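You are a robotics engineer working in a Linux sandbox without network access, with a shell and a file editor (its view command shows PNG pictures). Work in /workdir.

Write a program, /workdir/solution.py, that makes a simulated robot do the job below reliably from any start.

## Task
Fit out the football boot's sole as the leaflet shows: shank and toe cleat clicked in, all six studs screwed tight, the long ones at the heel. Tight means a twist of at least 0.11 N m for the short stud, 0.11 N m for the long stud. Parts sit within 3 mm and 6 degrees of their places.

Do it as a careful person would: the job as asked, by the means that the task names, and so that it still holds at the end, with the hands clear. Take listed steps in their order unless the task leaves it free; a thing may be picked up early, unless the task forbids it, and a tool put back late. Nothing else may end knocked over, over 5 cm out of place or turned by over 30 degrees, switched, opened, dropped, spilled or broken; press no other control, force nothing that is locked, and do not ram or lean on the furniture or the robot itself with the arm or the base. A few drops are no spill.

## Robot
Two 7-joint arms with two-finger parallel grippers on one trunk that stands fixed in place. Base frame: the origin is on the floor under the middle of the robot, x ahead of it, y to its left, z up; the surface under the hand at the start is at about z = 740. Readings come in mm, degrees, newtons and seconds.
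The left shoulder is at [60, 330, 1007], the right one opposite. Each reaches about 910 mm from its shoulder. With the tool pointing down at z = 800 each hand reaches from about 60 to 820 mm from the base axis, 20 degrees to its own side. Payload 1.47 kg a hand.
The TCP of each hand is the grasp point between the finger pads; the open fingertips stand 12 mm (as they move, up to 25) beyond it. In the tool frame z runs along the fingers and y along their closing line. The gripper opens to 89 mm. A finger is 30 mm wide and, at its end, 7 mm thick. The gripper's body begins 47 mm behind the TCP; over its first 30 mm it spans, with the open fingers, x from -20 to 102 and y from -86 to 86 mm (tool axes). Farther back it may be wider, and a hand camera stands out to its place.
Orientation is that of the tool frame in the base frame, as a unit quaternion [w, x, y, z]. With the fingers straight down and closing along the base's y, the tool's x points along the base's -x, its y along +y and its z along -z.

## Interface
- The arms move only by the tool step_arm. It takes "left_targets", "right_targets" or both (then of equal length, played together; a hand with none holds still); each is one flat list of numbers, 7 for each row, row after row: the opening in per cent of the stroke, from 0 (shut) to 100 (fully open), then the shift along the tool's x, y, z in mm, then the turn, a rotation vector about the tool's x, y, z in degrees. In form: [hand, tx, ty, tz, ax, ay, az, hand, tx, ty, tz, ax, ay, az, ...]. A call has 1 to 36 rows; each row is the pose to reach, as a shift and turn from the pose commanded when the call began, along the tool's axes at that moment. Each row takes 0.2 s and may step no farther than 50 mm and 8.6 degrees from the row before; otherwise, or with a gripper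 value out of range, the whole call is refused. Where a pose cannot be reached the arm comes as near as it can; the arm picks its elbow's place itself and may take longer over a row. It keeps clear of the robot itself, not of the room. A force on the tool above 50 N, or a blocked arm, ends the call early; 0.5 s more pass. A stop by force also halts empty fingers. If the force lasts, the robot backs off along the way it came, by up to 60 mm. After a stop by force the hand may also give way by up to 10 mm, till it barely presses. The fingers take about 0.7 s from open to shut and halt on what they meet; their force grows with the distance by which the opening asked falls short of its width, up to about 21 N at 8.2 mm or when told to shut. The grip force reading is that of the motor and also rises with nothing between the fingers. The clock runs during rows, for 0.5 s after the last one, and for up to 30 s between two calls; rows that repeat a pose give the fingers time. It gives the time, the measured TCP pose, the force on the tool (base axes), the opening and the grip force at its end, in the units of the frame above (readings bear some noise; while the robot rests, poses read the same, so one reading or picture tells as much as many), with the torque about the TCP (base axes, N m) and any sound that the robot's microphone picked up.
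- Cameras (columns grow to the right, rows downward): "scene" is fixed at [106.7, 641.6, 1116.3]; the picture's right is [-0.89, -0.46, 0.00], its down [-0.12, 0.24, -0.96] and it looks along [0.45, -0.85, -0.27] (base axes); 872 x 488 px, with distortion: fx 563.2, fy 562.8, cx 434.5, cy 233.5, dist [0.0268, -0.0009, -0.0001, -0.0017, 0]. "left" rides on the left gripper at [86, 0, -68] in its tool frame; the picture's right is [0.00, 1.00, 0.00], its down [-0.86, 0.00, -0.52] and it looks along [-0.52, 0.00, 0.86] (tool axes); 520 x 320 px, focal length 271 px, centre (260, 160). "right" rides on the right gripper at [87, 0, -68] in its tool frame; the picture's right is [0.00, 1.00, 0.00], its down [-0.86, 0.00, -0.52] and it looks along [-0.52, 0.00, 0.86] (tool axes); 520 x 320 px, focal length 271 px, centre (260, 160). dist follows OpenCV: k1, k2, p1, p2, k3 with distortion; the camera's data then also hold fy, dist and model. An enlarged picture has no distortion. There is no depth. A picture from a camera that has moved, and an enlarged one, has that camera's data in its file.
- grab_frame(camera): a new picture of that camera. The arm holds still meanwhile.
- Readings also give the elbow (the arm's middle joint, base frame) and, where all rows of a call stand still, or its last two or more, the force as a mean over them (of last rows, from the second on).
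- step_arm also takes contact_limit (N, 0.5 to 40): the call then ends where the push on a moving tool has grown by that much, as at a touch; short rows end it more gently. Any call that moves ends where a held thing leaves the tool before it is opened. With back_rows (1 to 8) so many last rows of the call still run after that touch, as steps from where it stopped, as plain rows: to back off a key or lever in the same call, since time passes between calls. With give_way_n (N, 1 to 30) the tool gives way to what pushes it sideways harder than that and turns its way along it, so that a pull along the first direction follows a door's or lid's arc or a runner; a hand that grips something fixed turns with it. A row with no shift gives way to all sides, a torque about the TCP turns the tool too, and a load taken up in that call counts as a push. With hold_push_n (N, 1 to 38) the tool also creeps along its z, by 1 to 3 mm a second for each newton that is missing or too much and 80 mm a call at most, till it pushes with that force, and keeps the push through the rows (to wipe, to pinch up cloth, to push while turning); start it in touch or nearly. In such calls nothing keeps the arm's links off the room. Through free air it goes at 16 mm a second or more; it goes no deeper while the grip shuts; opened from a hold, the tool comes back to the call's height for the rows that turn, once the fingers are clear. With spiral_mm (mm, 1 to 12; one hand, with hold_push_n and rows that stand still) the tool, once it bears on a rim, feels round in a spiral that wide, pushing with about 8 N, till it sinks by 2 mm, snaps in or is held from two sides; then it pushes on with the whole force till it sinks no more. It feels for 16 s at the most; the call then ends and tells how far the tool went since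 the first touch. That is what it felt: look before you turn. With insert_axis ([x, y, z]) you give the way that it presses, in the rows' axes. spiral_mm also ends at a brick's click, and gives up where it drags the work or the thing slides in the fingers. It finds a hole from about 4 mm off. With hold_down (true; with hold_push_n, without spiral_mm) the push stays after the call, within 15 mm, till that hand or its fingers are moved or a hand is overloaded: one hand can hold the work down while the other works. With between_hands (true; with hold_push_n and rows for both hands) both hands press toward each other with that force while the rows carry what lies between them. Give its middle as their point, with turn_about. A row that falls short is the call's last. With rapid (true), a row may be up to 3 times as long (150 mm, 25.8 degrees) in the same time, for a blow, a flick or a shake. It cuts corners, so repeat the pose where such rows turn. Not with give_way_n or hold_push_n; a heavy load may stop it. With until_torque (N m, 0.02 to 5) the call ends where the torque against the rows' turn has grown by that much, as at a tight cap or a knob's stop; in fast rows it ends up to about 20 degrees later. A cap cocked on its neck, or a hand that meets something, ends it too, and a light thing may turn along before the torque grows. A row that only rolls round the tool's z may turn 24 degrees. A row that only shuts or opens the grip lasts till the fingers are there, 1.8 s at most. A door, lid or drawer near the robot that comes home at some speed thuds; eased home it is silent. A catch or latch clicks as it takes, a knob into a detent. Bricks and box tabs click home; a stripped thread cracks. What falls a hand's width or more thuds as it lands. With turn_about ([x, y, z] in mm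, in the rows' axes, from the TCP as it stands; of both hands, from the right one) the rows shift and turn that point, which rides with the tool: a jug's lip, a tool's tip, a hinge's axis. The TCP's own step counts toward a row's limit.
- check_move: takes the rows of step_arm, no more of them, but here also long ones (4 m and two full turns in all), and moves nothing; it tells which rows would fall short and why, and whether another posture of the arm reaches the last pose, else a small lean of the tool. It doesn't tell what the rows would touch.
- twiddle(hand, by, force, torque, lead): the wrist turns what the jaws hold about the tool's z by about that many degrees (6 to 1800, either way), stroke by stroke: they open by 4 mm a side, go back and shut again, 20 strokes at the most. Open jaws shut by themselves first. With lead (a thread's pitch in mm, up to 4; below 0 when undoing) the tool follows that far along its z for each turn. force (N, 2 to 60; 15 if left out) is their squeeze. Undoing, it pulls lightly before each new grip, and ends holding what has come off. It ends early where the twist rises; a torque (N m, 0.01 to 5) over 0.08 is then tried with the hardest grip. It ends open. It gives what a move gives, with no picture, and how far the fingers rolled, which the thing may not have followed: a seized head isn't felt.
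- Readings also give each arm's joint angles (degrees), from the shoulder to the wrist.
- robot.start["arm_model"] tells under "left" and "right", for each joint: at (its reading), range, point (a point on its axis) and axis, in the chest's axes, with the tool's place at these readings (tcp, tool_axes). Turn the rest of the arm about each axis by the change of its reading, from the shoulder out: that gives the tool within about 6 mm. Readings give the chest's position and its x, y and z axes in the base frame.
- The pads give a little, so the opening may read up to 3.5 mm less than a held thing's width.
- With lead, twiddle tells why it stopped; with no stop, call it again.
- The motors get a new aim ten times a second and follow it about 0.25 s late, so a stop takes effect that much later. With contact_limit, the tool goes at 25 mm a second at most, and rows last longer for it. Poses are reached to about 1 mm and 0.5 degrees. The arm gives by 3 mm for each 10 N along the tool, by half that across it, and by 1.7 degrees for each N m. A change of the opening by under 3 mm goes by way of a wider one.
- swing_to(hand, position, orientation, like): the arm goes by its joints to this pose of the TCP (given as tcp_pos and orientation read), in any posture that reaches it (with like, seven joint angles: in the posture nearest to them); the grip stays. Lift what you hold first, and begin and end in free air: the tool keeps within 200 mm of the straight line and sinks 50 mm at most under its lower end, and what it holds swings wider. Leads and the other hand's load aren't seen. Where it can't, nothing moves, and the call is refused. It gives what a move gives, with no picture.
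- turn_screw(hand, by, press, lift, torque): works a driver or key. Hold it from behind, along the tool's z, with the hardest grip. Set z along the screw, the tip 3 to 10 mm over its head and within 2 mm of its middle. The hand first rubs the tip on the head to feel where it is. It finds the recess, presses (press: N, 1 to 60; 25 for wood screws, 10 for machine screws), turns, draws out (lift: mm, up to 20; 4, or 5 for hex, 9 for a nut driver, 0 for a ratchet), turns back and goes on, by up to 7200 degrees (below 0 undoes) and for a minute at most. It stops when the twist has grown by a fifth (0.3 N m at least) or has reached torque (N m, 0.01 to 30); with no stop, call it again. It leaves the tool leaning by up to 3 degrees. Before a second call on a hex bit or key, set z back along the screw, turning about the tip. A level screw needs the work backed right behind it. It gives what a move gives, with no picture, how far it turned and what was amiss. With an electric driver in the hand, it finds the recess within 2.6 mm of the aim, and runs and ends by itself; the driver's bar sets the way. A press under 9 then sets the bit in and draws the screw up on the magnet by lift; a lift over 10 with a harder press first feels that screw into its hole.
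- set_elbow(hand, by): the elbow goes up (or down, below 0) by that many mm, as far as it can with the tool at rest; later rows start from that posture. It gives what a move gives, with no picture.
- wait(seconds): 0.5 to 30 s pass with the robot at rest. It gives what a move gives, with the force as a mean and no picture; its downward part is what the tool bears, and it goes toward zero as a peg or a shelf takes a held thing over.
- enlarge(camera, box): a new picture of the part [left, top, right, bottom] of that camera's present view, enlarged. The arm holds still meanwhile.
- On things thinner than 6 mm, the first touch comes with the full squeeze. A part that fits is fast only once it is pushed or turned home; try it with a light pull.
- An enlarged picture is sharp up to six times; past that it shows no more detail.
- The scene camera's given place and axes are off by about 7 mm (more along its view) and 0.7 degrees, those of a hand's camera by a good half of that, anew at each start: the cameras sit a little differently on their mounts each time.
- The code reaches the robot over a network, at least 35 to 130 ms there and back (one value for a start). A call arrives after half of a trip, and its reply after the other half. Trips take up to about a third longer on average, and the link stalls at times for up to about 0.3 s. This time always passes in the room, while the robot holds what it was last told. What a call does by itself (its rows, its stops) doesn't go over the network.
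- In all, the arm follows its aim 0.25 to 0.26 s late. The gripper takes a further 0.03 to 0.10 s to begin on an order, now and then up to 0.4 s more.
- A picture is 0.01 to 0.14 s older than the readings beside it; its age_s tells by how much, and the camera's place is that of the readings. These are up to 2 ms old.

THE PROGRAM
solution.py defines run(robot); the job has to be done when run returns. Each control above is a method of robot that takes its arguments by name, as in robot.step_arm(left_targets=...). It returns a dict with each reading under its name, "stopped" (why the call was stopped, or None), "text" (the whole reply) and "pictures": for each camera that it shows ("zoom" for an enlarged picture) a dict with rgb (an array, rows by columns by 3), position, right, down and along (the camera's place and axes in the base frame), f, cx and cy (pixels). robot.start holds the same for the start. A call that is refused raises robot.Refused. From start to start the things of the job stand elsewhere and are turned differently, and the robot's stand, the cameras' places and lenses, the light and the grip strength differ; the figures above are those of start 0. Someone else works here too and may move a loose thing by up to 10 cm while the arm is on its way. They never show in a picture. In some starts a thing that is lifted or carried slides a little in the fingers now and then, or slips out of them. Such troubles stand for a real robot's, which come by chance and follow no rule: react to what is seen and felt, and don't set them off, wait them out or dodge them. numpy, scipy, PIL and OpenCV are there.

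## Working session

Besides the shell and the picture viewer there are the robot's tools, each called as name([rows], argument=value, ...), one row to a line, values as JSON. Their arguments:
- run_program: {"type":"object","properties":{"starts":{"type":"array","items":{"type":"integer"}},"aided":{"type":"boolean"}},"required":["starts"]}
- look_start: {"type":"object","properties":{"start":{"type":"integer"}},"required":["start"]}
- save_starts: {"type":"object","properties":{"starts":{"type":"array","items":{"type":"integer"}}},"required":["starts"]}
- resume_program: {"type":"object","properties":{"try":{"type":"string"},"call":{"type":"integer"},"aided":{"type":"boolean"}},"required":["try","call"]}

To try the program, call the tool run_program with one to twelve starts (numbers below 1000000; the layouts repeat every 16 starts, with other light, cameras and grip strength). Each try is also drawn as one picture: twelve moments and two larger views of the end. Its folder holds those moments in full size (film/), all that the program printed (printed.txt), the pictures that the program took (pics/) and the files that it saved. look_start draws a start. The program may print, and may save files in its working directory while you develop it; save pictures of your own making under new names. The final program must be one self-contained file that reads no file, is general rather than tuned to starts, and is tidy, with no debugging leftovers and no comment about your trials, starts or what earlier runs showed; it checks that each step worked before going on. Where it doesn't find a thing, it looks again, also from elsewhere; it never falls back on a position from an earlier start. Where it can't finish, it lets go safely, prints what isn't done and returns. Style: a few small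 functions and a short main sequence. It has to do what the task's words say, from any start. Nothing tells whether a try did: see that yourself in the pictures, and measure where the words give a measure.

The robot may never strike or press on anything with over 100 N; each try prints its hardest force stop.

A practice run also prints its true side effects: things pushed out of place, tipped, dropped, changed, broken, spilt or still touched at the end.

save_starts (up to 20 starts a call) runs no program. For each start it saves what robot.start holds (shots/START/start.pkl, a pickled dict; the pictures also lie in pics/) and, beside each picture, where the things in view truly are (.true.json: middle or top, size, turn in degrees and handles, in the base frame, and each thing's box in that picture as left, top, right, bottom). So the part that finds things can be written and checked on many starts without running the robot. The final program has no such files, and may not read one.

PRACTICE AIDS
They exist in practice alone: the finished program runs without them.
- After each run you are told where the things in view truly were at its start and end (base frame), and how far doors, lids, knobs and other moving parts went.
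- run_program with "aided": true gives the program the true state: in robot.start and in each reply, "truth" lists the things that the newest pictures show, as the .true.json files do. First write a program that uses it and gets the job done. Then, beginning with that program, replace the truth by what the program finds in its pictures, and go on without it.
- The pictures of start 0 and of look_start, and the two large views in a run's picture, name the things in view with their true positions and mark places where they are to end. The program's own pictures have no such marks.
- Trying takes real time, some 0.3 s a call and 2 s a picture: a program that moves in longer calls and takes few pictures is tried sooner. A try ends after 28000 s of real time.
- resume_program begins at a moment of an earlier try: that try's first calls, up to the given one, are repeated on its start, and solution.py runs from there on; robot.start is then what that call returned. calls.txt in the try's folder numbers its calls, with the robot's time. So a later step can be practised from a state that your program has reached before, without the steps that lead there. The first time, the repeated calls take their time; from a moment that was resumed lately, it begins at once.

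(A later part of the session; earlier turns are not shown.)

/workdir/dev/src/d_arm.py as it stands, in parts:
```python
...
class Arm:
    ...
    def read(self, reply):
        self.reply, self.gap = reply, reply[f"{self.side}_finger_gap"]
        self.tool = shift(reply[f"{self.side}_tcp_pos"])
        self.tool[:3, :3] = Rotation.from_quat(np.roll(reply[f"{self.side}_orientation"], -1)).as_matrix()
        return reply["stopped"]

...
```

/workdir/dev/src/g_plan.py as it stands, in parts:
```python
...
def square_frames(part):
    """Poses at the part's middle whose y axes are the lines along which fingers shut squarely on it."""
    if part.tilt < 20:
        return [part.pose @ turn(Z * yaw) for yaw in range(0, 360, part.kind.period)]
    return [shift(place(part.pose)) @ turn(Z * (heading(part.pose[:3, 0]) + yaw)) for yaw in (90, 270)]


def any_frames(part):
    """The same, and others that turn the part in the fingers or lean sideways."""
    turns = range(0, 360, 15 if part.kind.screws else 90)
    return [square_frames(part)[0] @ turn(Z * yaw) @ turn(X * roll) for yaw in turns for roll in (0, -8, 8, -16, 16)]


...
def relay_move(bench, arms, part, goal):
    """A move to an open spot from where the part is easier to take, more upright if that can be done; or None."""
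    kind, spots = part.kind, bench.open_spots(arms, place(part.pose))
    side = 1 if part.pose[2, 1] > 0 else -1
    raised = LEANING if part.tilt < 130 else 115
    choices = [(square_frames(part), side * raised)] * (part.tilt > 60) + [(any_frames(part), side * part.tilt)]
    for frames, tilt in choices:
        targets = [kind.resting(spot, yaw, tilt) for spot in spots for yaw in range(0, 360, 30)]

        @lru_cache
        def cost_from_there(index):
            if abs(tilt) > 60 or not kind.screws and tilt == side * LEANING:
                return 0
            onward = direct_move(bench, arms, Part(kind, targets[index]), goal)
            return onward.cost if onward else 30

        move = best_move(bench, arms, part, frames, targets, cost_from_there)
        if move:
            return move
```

```bash
cd /workdir/dev; cat v.py t23.py; cat u.py | head -60; cat e6.py; cat ../mont.py
```

```text
from u import *
import glob as _g, time
for _f in sorted(_g.glob('/workdir/dev/src/*.py')): exec(compile(open(_f).read(),_f,'exec'))
M0=CAMERA_MOUNT
def load(f,mount=None,gap=89):
    d=pickle.load(open(f,'rb')); T=np.eye(4); T[:3,:3]=d['R']; T[:3,3]=d['pos']
    return View(d['zoom'],T,M0 if mount is None else mount,d.get('gap',gap))
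def draw(view,solid,pose,im=None,col=(0,255,0),k=1):
    if im is None: im=cv2.resize(view.rgb[...,::-1],None,fx=k,fy=k,interpolation=cv2.INTER_CUBIC)
    P,T,L=visible_edges(solid,pose,view)
    a=(view.pixels(apply(pose,P-T*L[:,None]/4))+.5)*k-.5; b=(view.pixels(apply(pose,P+T*L[:,None]/4))+.5)*k-.5
    for p,q in zip(a,b): cv2.line(im,tuple((p*16).astype(int)),tuple((q*16).astype(int)),col,1,cv2.LINE_AA,4)
    return im
def dataset(s):
    d=f'/workdir/runs/009_start{s}'; M,B=pickle.load(open(d+'/cal.pkl','rb')); T=pickle.load(open(d+'/truth.pkl','rb'))
    return d,M,B@shift(-Z*136),T['things']
from v import *
class R:
    def __init__(s): s.start=start(0)
def setup(s):
    BO={0:(593,-121),1:(443,29),2:(593,-71),3:(493,-21),4:(493,-121),5:(543,29),6:(443,29),7:(643,-21),8:(443,29),9:(543,-71),10:(443,29),11:(593,-21),12:(493,29),13:(493,-71),14:(543,-121),15:(443,-71)}
    r=R(); arms=[Arm(r,'left'),Arm(r,'right')]; arms[0].other,arms[1].other=arms[1],arms[0]
    b=Bench(shift([*BO[s],740.]))
    return r,arms,b
if __name__=='__main__':
  ims=[]
  for s in map(int,sys.argv[1:]):
    r,arms,b=setup(s); d,M,B,T=dataset(s)
    b.missing=lambda:[]
    for a,m in zip(arms,M):
        for k in range(4):
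            a.picture=lambda: load(f'{d}/s_{a.side}{k}.pkl',m); scan(b,a)
    t0=time.time(); b.find_leaflet()
    L=[t for t in T if t['name']=='leaflet'][0]
    print('layout',s,'leaflet out-of true front corners',[round(outside(b.leaflet[0],apply(shift([*L['centre'][:2],741])@turn(Z*(L['yaw']+90)),[-96,y,0]))) for y in(-210,210)] if b.leaflet else None,'%.1fs'%(time.time()-t0))
    HEAD={(3,-31):58,(3,-2):88,(4,102):-170,(4,43):133,(5,-81):-171,(12,-62):3,(13,175):-95,(13,-20):-85,(15,-7):84}
    for t in T:
        k=[k for k in KINDS if k.name in t['name']]
        if not k: continue
        k=k[0]; tilt=min(k.tilts,key=lambda x:abs(x-t['tilt'])); yaw=t['yaw']+90*(k is CLEAT)
        if tilt: yaw=HEAD[s,int(t['yaw'])]+90
        p=k.resting(np.array([*t['centre'][:2],750. if t['foot_top_z'][0]>745 else 740.]),yaw,tilt)
        if tilt: p=shift(-p[:3,2]*[1,1,0]*(0.3 if k is SHORT_STUD else 2.3))@p
        b.loose.append(Part(k,p))
    im=np.stack([b.bare*120]*3,-1).astype(np.uint8)
    for k,xyz,yaw in STEPS:
        goal=b.boot@shift([xyz[0],xyz[1],(STUD_SET if k.screws else xyz[2])+k.grip_height])@turn(Z*yaw)
        part=[p for p in b.loose if p.kind is k][0]
        for n in range(4):
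            t0=time.time(); m=direct_move(b,arms,part,goal); how='direct'
            if not m: m=relay_move(b,arms,part,goal); how='relay'
            if not m: print('  NO PLAN',k.name,place(part.pose)-place(b.boot),part.tilt); break
            tl=m.target@inverse(m.held); h=place(m.held)
            if how=='relay' or m.cost>5 or time.time()-t0>3: print(f'  {k.name:13s} t{part.tilt:3.0f} at {(place(part.pose)-place(b.boot))[:2].round()} {how} {m.arm.side:5s} cost {m.cost:.1f} tilt {tilt_of(-m.grasp[:3,2]):.0f}->{tilt_of(-tl[:3,2]):.0f} roll {m.arm.wrist_roll(m.grasp):.0f}->{m.arm.wrist_roll(tl):.0f} side {-h[0]:.0f} depth {fingertip(m.width)-h[2]:.1f} w {m.width:.1f}/{m.opening:.0f} to {place(m.target).round()} t{tilt_of(m.target[:3,2]):.0f} {time.time()-t0:.1f}s')
            b.loose.remove(part)
            if how=='direct': break
            c=((place(m.target)-b.cells[0,0])/CELL).astype(int); cv2.circle(im,(c[1],c[0]),3,(0,0,255),-1)
            part=Part(k,k.resting(np.array([*place(m.target)[:2],740]),heading(m.target[:3,0]),min(k.tilts,key=lambda x:abs(x-tilt_of(m.target[:3,2]))))); b.loose.append(part)
        if part in b.loose: b.loose.remove(part)
        b.fitted.append(Part(k,b.boot@shift([xyz[0],xyz[1],xyz[2]+k.grip_height])@turn(Z*yaw)))
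    ims.append(im)
  mont(ims,2,f'../m{1+(sys.argv[1]!="3")}.png',2)
import pickle, json, numpy as np, cv2, glob, sys
from scipy.spatial.transform import Rotation as Rot
np.set_printoptions(precision=2, suppress=True, linewidth=200)
sys.path.insert(0,'/workdir')
from mont import mont
def proj(p, X):
    d=np.asarray(X,float)-p['position']; z=d@p['along']
    return np.stack([p['cx']+p['f']*(d@p['right'])/z, p['cy']+p['f']*(d@p['down'])/z],-1)
def back(p, uv, z):
    uv=np.atleast_2d(uv).astype(float)
    r=p['along']+(uv[:,:1]-p['cx'])/p['f']*p['right']+(uv[:,1:]-p['cy'])/p['f']*p['down']
    return p['position']+r*((z-p['position'][2])/r[:,2:])
def truth(s):
    T={}
    for c in ['scene','left','right']:
        for t in json.load(open(f'/workdir/shots/{s}/pics/000_{c}.true.json'))['things']:
            T[(t['name'],tuple(t['centre']))]=t
    return list(T.values())
def start(s): return pickle.load(open(f'/workdir/shots/{s}/start.pkl','rb'))
BOOTS={0:(593,-121),1:(443,29),2:(593,-71),3:(493,-21),4:(493,-121),5:(543,29),6:(443,29),7:(643,-21),8:(443,29),9:(543,-71),10:(443,29),11:(593,-21),12:(493,29),13:(493,-71),14:(543,-121),15:(443,-71)}
import json
def posts(p):
    im=cv2.GaussianBlur(p['rgb'].astype(np.float32)+4,(0,0),0.7)
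    y=np.log(im[...,1]/im[...,2]); g=im.mean(2); br=g>np.percentile(g,85)
    rg=np.log(im[...,0]/im[...,1])
    return y-np.median(y[br]), rg-np.median(rg[br])
def see(a,target,psi,dist,lean=0,off=22):
    out = rot([0, 0, a.bearing(target) + 90])[:, 0]
    for extra in range(0, 50, 5):
        R = rot(-out * (lean + extra)) @ down(a.bearing(target) + psi)
        pos = target - R @ (np.array([86, 0, -68]) + dist * np.array([-np.sin(np.radians(off)), 0, np.cos(np.radians(off))]))
        if a.spare(pos, R) > 20: break
    a.go(pos,R)
KEY=None
def run(robot):
    L = Arm(robot, 'left'); Rr = Arm(robot, 'right')
    T=robot.start['truth']
    key=[t['centre'] for t in T if t['name']=='heel bridge'][0]
    s=min(KEY,key=lambda k:np.linalg.norm(np.array(KEY[k])-key))
    B=np.array([*BOOTS[s],876.]); things={}
    def note(r):
        for t in r.get('truth',[]): things[(t['name'],*t['centre'])]=t
    note(robot.start)
    park=lambda a:a.go([300,420*a.sign,1050],down(100*a.sign))
    for a in (L,Rr):
        park(a); e=a.r[a.side+'_elbow']; a.take(robot.set_elbow(hand=a.side,by=300)); print(a.side,e,a.r[a.side+'_elbow'],a.q,file=LOG)
    for a in (L,Rr):
        f=lambda psi: psi if a.sign>0 else 360-psi
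        see(a,B+[-50,35*a.sign,0],f(50),300,0); a.wide(f'o_{a.side}')
        for k,(psi,dist,lean,off) in enumerate([(50,200,0,31),(110,190,25,28),(180,200,0,28),(230,190,0,28),(290,200,25,31)]):
            see(a,B+[0,40,0],f(psi),dist,lean,off); note(a.zoom(f'c_{a.side}{k}',cube(B+[0,41,0],[45,85,5]))); print(a.side,k,a.q,*a.err,file=LOG)
        for k,(x,y,psi) in enumerate([(110,0,230),(100,250,180),(-110,250,120),(-120,0,60)]):
            see(a,B+[x,y*a.sign+40,-136],f(psi),330,0,26); a.wide(f's_{a.side}{k}'); print(a.side,'s',k,a.q,*a.err,file=LOG)
        k=0
        for t in list(things.values()):
            if t['name'].split()[-1] not in ('rail','bridge','shank','cleat','stud') or ('stud' in t['name'])!=(a.side=='right'): continue
            c=np.array(t['centre']); k+=1
            for j,psi in enumerate((130,220) if 'stud' in t['name'] else (180,)):
                see(a,c,psi,280,0,20); h=max(t['size'])/2+12
                note(a.zoom(f"p_{a.side}{k}_{j}",cube(c,[h,h,10])))
                json.dump(t,open(f"p_{a.side}{k}_{j}.json",'w'))
        a.go([*a.pos[:2],max(a.pos[2],960)]); park(a)
    pickle.dump(dict(B=B,things=list(things.values()),layout=s),open('truth.pkl','wb'))
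import sys, cv2, numpy as np
def mont(files, cols, out, scale=1.0, label=True):
    ims=[cv2.imread(f) if isinstance(f,str) else f for f in files]
    h=max(i.shape[0] for i in ims); w=max(i.shape[1] for i in ims)
    rows=(len(ims)+cols-1)//cols
    M=np.zeros((rows*h,cols*w,3),np.uint8)
    for k,i in enumerate(ims):
        i=i.copy()
        if label and isinstance(files[k],str): cv2.putText(i,'/'.join(files[k].split('/')[-3:]),(3,12),0,0.4,(0,255,255),1)
        M[(k//cols)*h:(k//cols)*h+i.shape[0],(k%cols)*w:(k%cols)*w+i.shape[1]]=i
    if scale!=1: M=cv2.resize(M,None,fx=scale,fy=scale,interpolation=cv2.INTER_AREA if scale<1 else cv2.INTER_CUBIC)
    cv2.imwrite(out,M)
if __name__=='__main__':
    mont(sys.argv[4:],int(sys.argv[2]),sys.argv[1],float(sys.argv[3]))
```

View /workdir/start0/pics/000_scene.png

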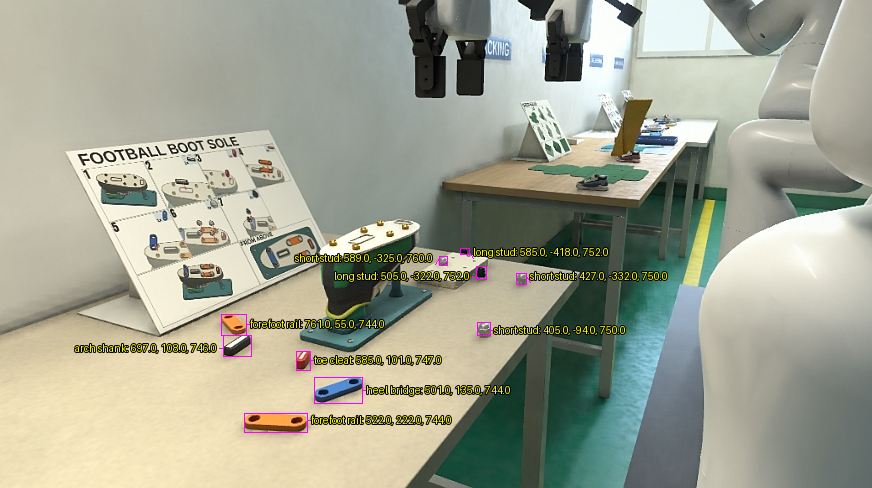

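```bash
cd /workdir/dev; export OMP_NUM_THREADS=1 OPENBLAS_NUM_THREADS=1
python3 - <<'E'
p='src/g_plan.py'; s=open(p).read()
s=s.replace('''    choices = [(square_frames(part), side * raised)] * (part.tilt > 60) + [(any_frames(part), side * part.tilt)]
    for frames, tilt in choices:
''','''    choices = [(square_frames(part), side * raised)] if part.tilt > 60 else []
    for frames, tilt in choices + [(any_frames(part), side * part.tilt)]:
''')
open(p,'w').write(s)
E
(timeout 560 python3 t23.py 3 4 5 7 > /tmp/a.txt 2>&1 &) ; timeout 560 python3 t23.py 12 13 14 15 > /tmp/b.txt 2>&1; sleep 5; cat /tmp/a.txt /tmp/b.txt
```

```text
layout 3 leaflet out-of true front corners [5, 4] 0.2s
  forefoot rail t  0 at [ -6. 193.] relay left  cost 17.2 tilt 30->30 roll 115->10 side -11 depth 2.0 w 69.0/83 to [313. 119. 744.] t0 8.2s
  heel bridge   t  0 at [-113.  222.] direct left  cost 5.0 tilt 0->0 roll -82->29 side -0 depth 2.0 w 20.8/35 to [495.  86. 878.] t0 0.5s
  short stud    t 90 at [ -86. -112.] relay right cost 1.3 tilt 0->0 roll -47->3 side -0 depth 3.0 w 20.2/34 to [333. -81. 748.] t90 2.0s
  short stud    t 90 at [-160.  -60.] relay right cost 11.1 tilt 0->49 roll 76->1 side 11 depth 3.0 w 19.4/33 to [ 333. -181.  749.] t41 32.4s
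  short stud    t 90 at [ -29. -109.] relay right cost 8.9 tilt 30->30 roll -103->-10 side -11 depth 3.0 w 20.8/28 to [ 333. -201.  748.] t90 17.4s
  short stud    t 90 at [-160. -180.] relay right cost 12.2 tilt 10->39 roll -26->41 side -8 depth 3.0 w 19.4/33 to [333. -21. 749.] t41 30.8s
layout 4 leaflet out-of true front corners [2, 10] 0.2s
  heel bridge   t  0 at [ 52. 273.] direct left  cost 5.1 tilt 0->0 roll -78->38 side -0 depth 2.0 w 20.8/35 to [495. -14. 878.] t0 0.5s
  short stud    t 90 at [ -2. -95.] relay right cost 11.7 tilt 30->30 roll -109->-36 side -4 depth 2.0 w 20.2/34 to [ 333. -221.  748.] t90 13.0s
  short stud    t 90 at [-160. -100.] relay right cost 13.4 tilt 0->49 roll -110->-22 side 11 depth 3.0 w 19.4/33 to [453. 159. 749.] t41 18.5s
  short stud    t 39 at [-40. 280.] direct left  cost 5.4 tilt 10->29 roll 54->-14 side -4 depth 3.0 w 19.4/33 to [468. -97. 889.] t0 0.9s
  long stud     t104 at [ -89. -210.] relay right cost 16.2 tilt 10->54 roll 131->9 side 11 depth 3.0 w 19.4/26 to [ 333. -221.  749.] t41 20.0s
layout 5 leaflet out-of true front corners [2, 9] 0.2s
  forefoot rail t  0 at [ 82. 164.] direct left  cost 10.5 tilt 20->20 roll 88->-57 side -11 depth 2.0 w 20.8/35 to [518.  29. 878.] t0 0.2s
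  short stud    t  0 at [-88. -25.] direct left  cost 5.8 tilt 20->20 roll -127->-54 side -4 depth 3.0 w 16.8/31 to [518.   5. 889.] t0 2.5s
  long stud     t 39 at [ -84. -279.] direct right cost 6.3 tilt 0->39 roll -2->107 side -8 depth 3.0 w 19.4/33 to [565. 136. 889.] t0 0.5s
layout 7 leaflet out-of true front corners [-1, 3] 0.2s
  toe cleat     t  0 at [143. 143.] direct left  cost 6.5 tilt 20->20 roll 29->35 side 11 depth 4.5 w 11.7/26 to [641. -77. 882.] t0 0.2s
  forefoot rail t  0 at [-108.  302.] direct left  cost 9.2 tilt 10->10 roll -64->-60 side 11 depth 2.0 w 20.8/35 to [668. -21. 878.] t0 0.4s
  heel bridge   t  0 at [118. 252.] direct left  cost 7.4 tilt 0->0 roll -56->23 side -0 depth 2.0 w 20.8/35 to [645.  86. 878.] t0 0.3s
  short stud    t  0 at [  -4. -204.] direct right cost 8.1 tilt 0->0 roll 11->1 side -11 depth 2.0 w 16.8/31 to [668.   3. 889.] t0 2.0s
  long stud     t  0 at [  -4. -250.] relay right cost 6.2 tilt 0->0 roll 4->5 side -0 depth 2.0 w 18.7/33 to [483.  19. 750.] t0 29.6s
layout 12 leaflet out-of true front corners [3, 10] 0.2s
  heel bridge   t  0 at [-80. 200.] direct left  cost 5.0 tilt 0->0 roll 83->24 side -0 depth 2.0 w 20.8/35 to [495. 136. 878.] t0 0.6s
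  short stud    t  0 at [-78. -75.] direct left  cost 5.4 tilt 20->20 roll -81->63 side -0 depth 3.0 w 16.8/31 to [468.  53. 889.] t0 2.3s
  long stud     t104 at [  34. -257.] relay right cost 13.1 tilt 10->54 roll -9->35 side 11 depth 3.0 w 19.4/33 to [313.  49. 749.] t41 27.1s
layout 13 leaflet out-of true front corners [-1, 7] 0.2s
  forefoot rail t  0 at [-94.  30.] relay right cost 17.5 tilt 30->30 roll 127->-13 side -11 depth 2.0 w 69.0/83 to [313. -91. 744.] t0 11.7s
  short stud    t 90 at [-101. -215.] relay right cost 11.8 tilt 0->49 roll -101->7 side 11 depth 3.0 w 19.4/26 to [ 333. -211.  749.] t41 37.8s
  long stud     t104 at [ -23. -309.] relay right cost 13.0 tilt 10->54 roll -76->7 side 11 depth 3.0 w 19.4/33 to [ 333. -211.  749.] t41 29.5s
layout 14 leaflet out-of true front corners [5, 10] 0.2s
  heel bridge   t  0 at [ 45. 228.] direct left  cost 5.1 tilt 0->0 roll 82->35 side -0 depth 2.0 w 20.8/35 to [545. -14. 878.] t0 0.5s
  short stud    t  0 at [ -31. -295.] relay right cost 3.9 tilt 0->0 roll -84->13 side 11 depth 3.0 w 18.7/33 to [ 363. -141.  750.] t0 16.9s
layout 15 leaflet out-of true front corners [2, -1] 0.2s
  short stud    t 90 at [  -3. -111.] relay right cost 8.2 tilt 30->30 roll -117->13 side -11 depth 3.0 w 19.4/33 to [ 263. -111.  748.] t90 14.9s
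  short stud    t 90 at [-180.  -40.] relay right cost 11.9 tilt 10->39 roll 13->4 side -8 depth 3.0 w 19.4/33 to [263. -31. 749.] t41 36.4s
```

```bash
cd /workdir; ls runs; cat dev/e5.py | head -70; for d in runs/008_start8 runs/007_start8; do echo == $d; ls $d | tr '\n' ' '; grep -n -i "twiddle" $d/calls.txt | cut -c1-260; done
```

```text
001_start0
003_start0
004_start0
004_start8
005_start8
006_start8
007_start8
008_start8
009_start12
009_start13
009_start14
009_start15
009_start3
009_start4
009_start5
009_start7
def studs(r): return [(t['centre'],t['yaw'],t['tilt']) for t in r['truth'] if 'stud' in t['name'] and t['centre'][2]>800]
def run(robot):
    a = Arm(robot, 'right')
    B=np.array([443.,29.1,872]); P=B+[-24.5,-24,8]
    for k in range(2):
        r=a.take(robot.twiddle(hand='right',by=900,lead=.8,torque=0.15)); log(a,'twiddle j7=%.0f'%(a.q[6])); print(r['stopped'],file=LOG)
        print(studs(a.zoom(f'stud_t{k}',cube(P+UP*10,[15,15,12]))),file=LOG)
    a.go(a.pos+UP*80)
    H=pick(a,np.array([582,-111]),-74,17,6.5)
    P=B+[24.5,-24,8]; R=down(a.bearing(P)+180)
    a.go([*P[:2],960],R)
    for off in (4,3,2,1,-3,-2,0):
        Q=P+R[:,1]*off
        fine(a,Q+UP*(H+4),R); p0=a.pos
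        a.go(Q+UP*(H-8),R,step=1.5,contact_limit=3,hold=0); print(off,R.T@(p0-P)*[1,1,0],R.T@(a.pos-P)*[1,1,0],'foot %.1f'%(a.pos[2]-H),a.force,a.r['text'].count('heard'),file=LOG)
        if off: a.go(a.pos+UP*5)
    for k in range(3):
        a.rows([[0,0,0,1,0,0,0]]*3); log(a,'push %.1f'%(a.pos[2]-H))
    a.rows([[0,0,0,-3,0,0,0]]*3); a.zoom('stud_1',cube(P+UP*10,[15,15,12]))
    a.grip=35; a.rows([[35,0,0,0,0,0,0]]*3); p=a.pos; a.go(a.pos+UP*30); a.take(robot.wait(seconds=2))
    print(studs(a.zoom('stud_2',cube(P+UP*10,[15,15,12]))),file=LOG)
    a.go(p+UP*30,R@rot([0,0,25])); a.go(p)
    r=a.take(robot.twiddle(hand='right',by=720,lead=.8,torque=0.15)); log(a,'twiddle j7=%.0f'%(a.q[6]))
    print(studs(a.zoom('stud_3',cube(P+UP*10,[15,15,12]))),file=LOG)
    a.go(a.pos+UP*80)
== runs/008_start8
calls.txt film film.png log.txt pics printed.txt solution.py stud_1.pkl stud_1.png stud_2.pkl stud_2.png stud_3.pkl stud_3.png stud_t0.pkl stud_t0.png stud_t1.pkl stud_t1.png 132:132 181.5 s twiddle
134:134 198.6 s twiddle
136:136 222.9 s twiddle
138:138 240.8 s twiddle
140:140 257.9 s twiddle
142:142 282.2 s twiddle
144:144 317.9 s twiddle
146:146 329.2 s twiddle
196:196 438.0 s twiddle
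== runs/007_start8
calls.txt film film.png log.txt pics printed.txt solution.py stud_0.pkl stud_0.png stud_1.pkl stud_1.png stud_1s.pkl stud_1s.png stud_t0.pkl stud_t0.png stud_t1.pkl stud_t1.png stud_t2.pkl stud_t2.png stud_t3.pkl stud_t3.png stud_t4.pkl stud_t4.png stud_t5.pkl stud_t5.png 132:132 181.4 s twiddle
134:134 198.8 s twiddle
136:136 223.1 s twiddle
138:138 240.9 s twiddle
140:140 258.0 s twiddle
142:142 282.0 s twiddle
```

```bash
cd /workdir; cat runs/008_start8/printed.txt | cut -c1-420 | head -70; cat dev/h.py | head -60
```

```text
LOG=open('log.txt','w')
def log(a,tag):
    extra=[l for l in a.r['text'].split('\n') if not l.startswith(('left_','right_','clock','chest','left joints','right joints','stopped','stops so'))]
    print(f"{tag} t={a.r['clock']} p={a.pos} F={a.force} T={a.torque} gap={a.gap} gf={a.r[a.side+'_grip_force']} stop={str(a.r['stopped'])[:150]} {extra}",file=LOG,flush=True)
def tip(gap): return 55*np.sqrt(1-((gap/2-9)/55)**2)-29.9
def fine(a,pos,R,**k):
    a.go(pos,R,**k); a.go(pos,R,hold=1)
def yaw_for(a,pos,yaw):
    return min((yaw,yaw+180),key=lambda y:abs((y-a.bearing(pos))%360-180))
def pick(a,c,yaw,w,h):
    R=down(yaw_for(a,c,yaw)); g=(w+14)/.89
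    a.go([*a.pos[:2],960]); a.go([*c[:2],960],R,grip=g)
    z=740+h+tip(w)
    fine(a,[*c[:2],z+25],R); a.go([*c[:2],z],R,step=12); log(a,'down')
    a.go(grip=0,hold=0); a.rows([[0,0,0,0,0,0,0]]*3); log(a,'shut')
    z=a.pos[2]
    a.go([*c[:2],960],R); log(a,'lift')
    return z-740
```

```bash
cd /workdir; cut -c1-520 runs/008_start8/log.txt | head -40; echo; cut -c1-420 runs/007_start8/log.txt | tail -22; cat dev/e4.py | tail -25
```

```text
twiddle j7=45 t=317.9 p=[417.8   4.8 907.6] F=[-0.3 -0.5  0.5] T=[ 0.02 -0.02  0.01] gap=25.8 gf=0.1 stop=the twist at the wrist rose to the torque asked for ['fingers rolled: 461.0', 'strokes: 5']
the twist at the wrist rose to the torque asked for
[([418.0, 5.0, 885.0], -61.0, 0)]
twiddle j7=49 t=329.2 p=[417.8   4.9 907.6] F=[-0.4 -0.7 -0.4] T=[-0.02  0.   -0.01] gap=25.8 gf=0.1 stop=the twist at the wrist rose to the torque asked for ['fingers rolled: 2.0', 'strokes: 2']
the twist at the wrist rose to the torque asked for
[([418.0, 5.0, 885.0], -65.0, 0)]
down t=339.7 p=[ 581.8 -111.5  771.7] F=[-0.4  0.7  0. ] T=[ 0.01 -0.02 -0.01] gap=30.5 gf=0.0 stop=None []
shut t=341.8 p=[ 581.8 -111.5  771.7] F=[ 0.5  0.2 -0.5] T=[-0.02  0.02  0.02] gap=17.1 gf=28.5 stop=None []
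lift t=343.8 p=[ 581.5 -110.2  959.4] F=[0.  1.1 1.4] T=[ 0.01  0.01 -0.01] gap=17.1 gf=27.6 stop=None []
4 [-0.71  3.69 -0.  ] [-0.16  3.5  -0.  ] foot 880.0 [-0.7 -0.4  0.9] 0
3 [ 0.25  3.31 -0.  ] [-0.18  3.21 -0.  ] foot 880.1 [0.  1.5 0.5] 0
2 [-0.05  1.64 -0.  ] [-0.55  0.2  -0.  ] foot 881.1 [-2.7  1.4 -0.6] 0
1 [-0.57  1.48 -0.  ] [-0.66  0.49 -0.  ] foot 881.3 [ 0.  -0.3  0.5] 0
-3 [ 0.42 -3.02 -0.  ] [ 0.01 -2.84 -0.  ] foot 879.9 [0.2 0.8 0.3] 0
-2 [-0.05 -1.98 -0.  ] [ 0.32 -0.39 -0.  ] foot 881.6 [-0.4 -2.2 -1.1] 0
0 [-0.1  -0.35 -0.  ] [ 0.28 -0.03 -0.  ] foot 881.8 [ 1.1  0.2 -0.3] 0
push 881.8 t=379.1 p=[467.7   5.4 913.5] F=[-0.4 -0.2  2.2] T=[-0.06 -0.05 -0.02] gap=17.1 gf=27.8 stop=None []
push 881.8 t=380.2 p=[467.6   5.3 913.5] F=[0.1 1.4 2.7] T=[-0.1  -0.01  0.  ] gap=17.1 gf=28.0 stop=None []
push 881.7 t=381.4 p=[467.7   5.3 913.4] F=[-1.9 -0.9  6.1] T=[-0.04  0.02 -0.01] gap=17.1 gf=28.2 stop=None []
[([418.0, 5.0, 885.0], -65.0, 0), ([467.0, 5.0, 889.0], -140.0, 0)]
twiddle j7=29 t=438.0 p=[468.    5.5 912.7] F=[-1.  -0.2 -0.1] T=[0.04 0.02 0.01] gap=29.2 gf=0.0 stop=None ['fingers rolled: 720.0', 'strokes: 6']
[([418.0, 5.0, 885.0], -65.0, 0), ([467.0, 5.0, 888.0], -141.0, 0)]

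[0, 0, -10] [ 0.52  0.41 -0.3 ] [-0.08  0.21  0.  ] -136.93 [52.0, 2.7, -9.8]
[0, 0, 20] [ 0.63 -0.15  0.3 ] [-0.13  0.32  0.  ] -136.93 [51.8, 3.3, -9.6]
[0, 0, -20] [0.86 0.02 0.7 ] [-0.08  0.21  0.  ] -136.93 [51.7, 2.6, -9.4]
[20, 0, 0] [ 0.65  0.06 -0.69] [-0.13  0.32  0.  ] -136.93 [51.3, 6.6, -9.4]
[-20, 0, 0] [ 0.66 -0.28  0.04] [-0.08  0.21  0.  ] -136.93 [51.4, 2.6, -9.2]
down t=154.8 p=[ 254.  -186.9  771.8] F=[0.9 0.6 0. ] T=[-0.03 -0.01  0.01] gap=30.9 gf=0.1 stop=None []
shut t=156.8 p=[ 254.  -186.8  771.8] F=[ 0.  -0.6  0.3] T=[-0.01 -0.07  0.  ] gap=16.7 gf=27.9 stop=None []
lift t=158.8 p=[ 254.7 -187.   959.5] F=[ 0.3  0.3 -0.2] T=[0.   0.02 0.  ] gap=16.7 gf=28.1 stop=None []
stud above t=163.1 p=[418.7   5.8 914.7] F=[ 0.2  0.  -0.4] T=[-0.02  0.01  0.01] gap=16.7 gf=27.9 stop=None []
touch H=879.5 t=164.5 p=[419.3   5.8 911.3] F=[-0.7 -0.6  1. ] T=[ 0.07 -0.01  0.01] gap=16.7 gf=27.8 stop=stopped in row 4 (right hand): the force on the tool changed by as much as was asked; the commanded pose now lies on the row's line, as far along as t []
twiddle H=878.7 j7=60 t=181.4 p=[418.8   5.  910.5] F=[-0.2  0.3 -0.6] T=[ 0.   -0.01  0.02] gap=25.6 gf=0.0 stop=None ['fingers rolled: 240.0', 'strokes: 3']
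[([418.0, 5.0, 889.0], 163.0, 0)]
twiddle H=878.3 j7=120 t=198.8 p=[418.6   4.7 910.1] F=[ 0.3 -0.2 -0.1] T=[ 0.02 -0.01  0.  ] gap=25.6 gf=0.0 stop=None ['fingers rolled: 240.0', 'strokes: 3']
[([418.0, 5.0, 888.0], -77.0, 0)]
twiddle H=878.3 j7=1 t=223.1 p=[418.5   4.9 910.1] F=[ 0.4 -0.2 -0.5] T=[0.02 0.01 0.03] gap=25.6 gf=0.1 stop=None ['fingers rolled: 240.0', 'strokes: 3']
[([418.0, 5.0, 888.0], 43.0, 0)]
twiddle H=877.9 j7=61 t=240.9 p=[418.3   5.3 909.7] F=[ 0.8 -1.  -0.2] T=[ 0.01 -0.02 -0.03] gap=25.6 gf=0.0 stop=None ['fingers rolled: 240.0', 'strokes: 3']
[([418.0, 5.0, 887.0], 163.0, 0)]
twiddle H=877.6 j7=121 t=258.0 p=[418.6   4.9 909.4] F=[-0.3 -0.8  0. ] T=[ 0.   -0.01  0.01] gap=25.6 gf=0.1 stop=None ['fingers rolled: 240.0', 'strokes: 3']
[([418.0, 5.0, 887.0], -77.0, 0)]
twiddle H=877.3 j7=2 t=282.0 p=[417.9   4.3 909.1] F=[-0.1 -0.2  0.2] T=[0.04 0.01 0.03] gap=25.6 gf=0.1 stop=None ['fingers rolled: 240.0', 'strokes: 3']
[([418.0, 5.0, 886.0], 43.0, 0)]
def run(robot):
    a = Arm(robot, 'right')
    B=np.array([443.,29.1,872])
    a.go([420,0,1000],down(-137),grip=35)
    for k in range(3): a.take(robot.wait(seconds=.5)); print('wait',a.pos,file=LOG)
    p0=a.pos.copy(); cum=np.zeros(3)
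    for d in ([0,0,0],[0,0,0],[.3,0,0],[.3,0,0],[.3,0,0],[-.3,0,0],[-.3,0,0],[-.3,0,0],[0,.5,0],[0,-.5,0],[0,0,5],[0,0,5],[0,0,-10],[0,0,20],[0,0,-20],[20,0,0],[-20,0,0]):
        a.rows([[a.grip,*d,0,0,0]]*2); cum+=a.R@d; print(d,a.pos-p0-cum,np.array(swing_twist(a.R)[0]),round(swing_twist(a.R)[1],2),a.q[:3],file=LOG)
    H=pick(a,np.array([253,-187]),50,17,6.5)
    P=B+[-24.5,-24,8]; R=down(a.bearing(P)+180)
    a.go([*P[:2],960],R); fine(a,P+UP*(H+3),R); log(a,'stud above'); a.zoom('stud_0',cube(P+UP*10,[15,15,12]))
    a.go(P+UP*(H-8),R,step=2,contact_limit=2,hold=0); log(a,'touch H=%.1f'%(a.pos[2]-H)); a.zoom('stud_1',cube(P+UP*10,[15,15,12])); a.zoom('stud_1s',cube(P+UP*10,[30,30,20]),'scene')
    for k in range(6):
        r=a.take(robot.twiddle(hand='right',by=240,lead=1.0,torque=0.15)); log(a,'twiddle H=%.1f j7=%.0f'%(a.pos[2]-H,a.q[6]))
        print([ (t['centre'],t['yaw'],t['tilt']) for t in a.zoom(f'stud_t{k}',cube(P+UP*10,[15,15,12]))['truth'] if 'stud' in t['name'] and t['centre'][2]>800],file=LOG)
    a.go(a.pos+UP*80)
```

```bash
cd /workdir; ls runs/006_start8 | tr '\n' ' '; python3 mont.py m1.png 3 0.8 runs/008_start8/stud_1.png runs/008_start8/stud_2.png runs/008_start8/stud_3.png runs/008_start8/stud_t1.png runs/007_start8/stud_0.png runs/007_start8/stud_1s.png
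```

```text
bridge_0.pkl bridge_0.png bridge_2.pkl bridge_2.png calls.txt cleat_0.pkl cleat_0.png cleat_1.pkl cleat_1.png cleat_2.pkl cleat_2.png film film.png log.txt pics printed.txt rail_0.pkl rail_0.png rail_2.pkl rail_2.png shank_0.pkl shank_0.png shank_1.pkl shank_1.png shank_2.pkl shank_2.png solution.py stud_0.pkl stud_0.png stud_1.pkl stud_1.png stud_1s.pkl stud_1s.png stud_t0.pkl stud_t0.png stud_t1.pkl stud_t1.png stud_t2.pkl stud_t2.png stud_t3.pkl stud_t3.png stud_t4.pkl stud_t4.png 
```

```bash
cd /workdir; python3 mont.py m1.png 4 0.7 runs/006_start8/{shank,cleat,rail,bridge}_0.png runs/008_start8/stud_1.png runs/008_start8/stud_2.png runs/008_start8/stud_t1.png runs/006_start8/bridge_2.png
```

```text
(no output)
```

View /workdir/m1.png

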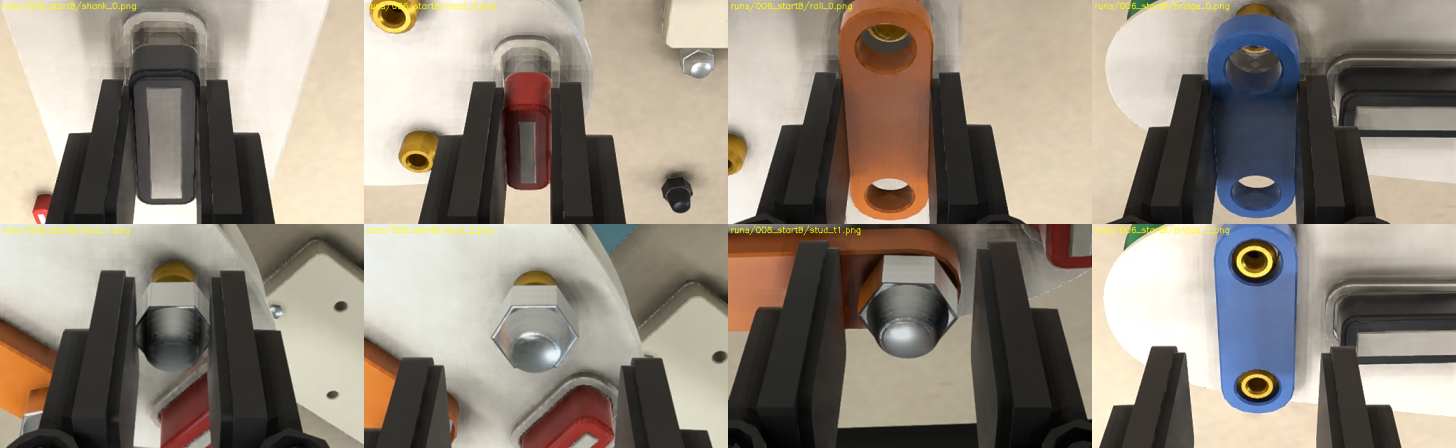

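```bash
cd /workdir; ls runs/008_start8/pics | head -12; cat runs/008_start8/pics/$(ls runs/008_start8/pics | grep json | tail -1) | head -c 900; echo; tail -5 runs/008_start8/calls.txt; python3 --version; cat runs/006_start8/log.txt | grep -i heard | cut -c1-100,250-600 | head -5; df -h /workdir | tail -1
```

```text
177_zoom.json
177_zoom.png
180_zoom.json
180_zoom.png
182_zoom.json
182_zoom.png
227_zoom.json
227_zoom.png
231_zoom.json
231_zoom.png
236_zoom.json
236_zoom.png
{"position": [552.4, 28.1, 979.4], "right": [0.2456, -0.9693, 0.0127], "down": [-0.8287, -0.2031, 0.5214], "along": [-0.5028, -0.1387, -0.8531], "f": 893.8, "cx": 251.8, "cy": -42.9, "age_s": 0.024}
194 389.4 s step_arm
195 390.6 s step_arm
196 438.0 s twiddle
197 438.1 s enlarge
198 439.4 s step_arm
Python 3.13.15
touch H=872.8 t=26.6 p=[444.9  92.5 902.1] F=[ 0.2 -0.8  1.1] T=[0.08 0.11 0.02] gap=16.2 gf=28.4 sts the tool got ['heard: snap', "stopped in row 4 (left hand): the force on the tool changed by as much as was asked; the commanded pose now lies on the row's line, as far along as the tool got"]
pull H=876.6 t=40.4 p=[444.3  92.8 905.9] F=[-0.4 -0.2 -0.4] T=[ 0.01 -0.01  0.  ] gap=16.2 gf=27.8 
touch H=873.0 t=61.1 p=[441.1 -26.7 903.2] F=[-1.2  0.5 -0.7] T=[ 0.03 -0.07 -0.02] gap=12.0 gf=27.7g as the tool got ['heard: snap', "stopped in row 4 (left hand): the force on the tool changed by as much as was asked; the commanded pose now lies on the row's line, as far along as the tool got"]
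pull H=875.4 t=73.9 p=[440.8 -26.5 905.6] F=[-0.6  0.1  0.2] T=[ 0.    0.01 -0.01] gap=12.0 gf=28.0 
/dev/vda        252G  1.9G   80G   3% /
```

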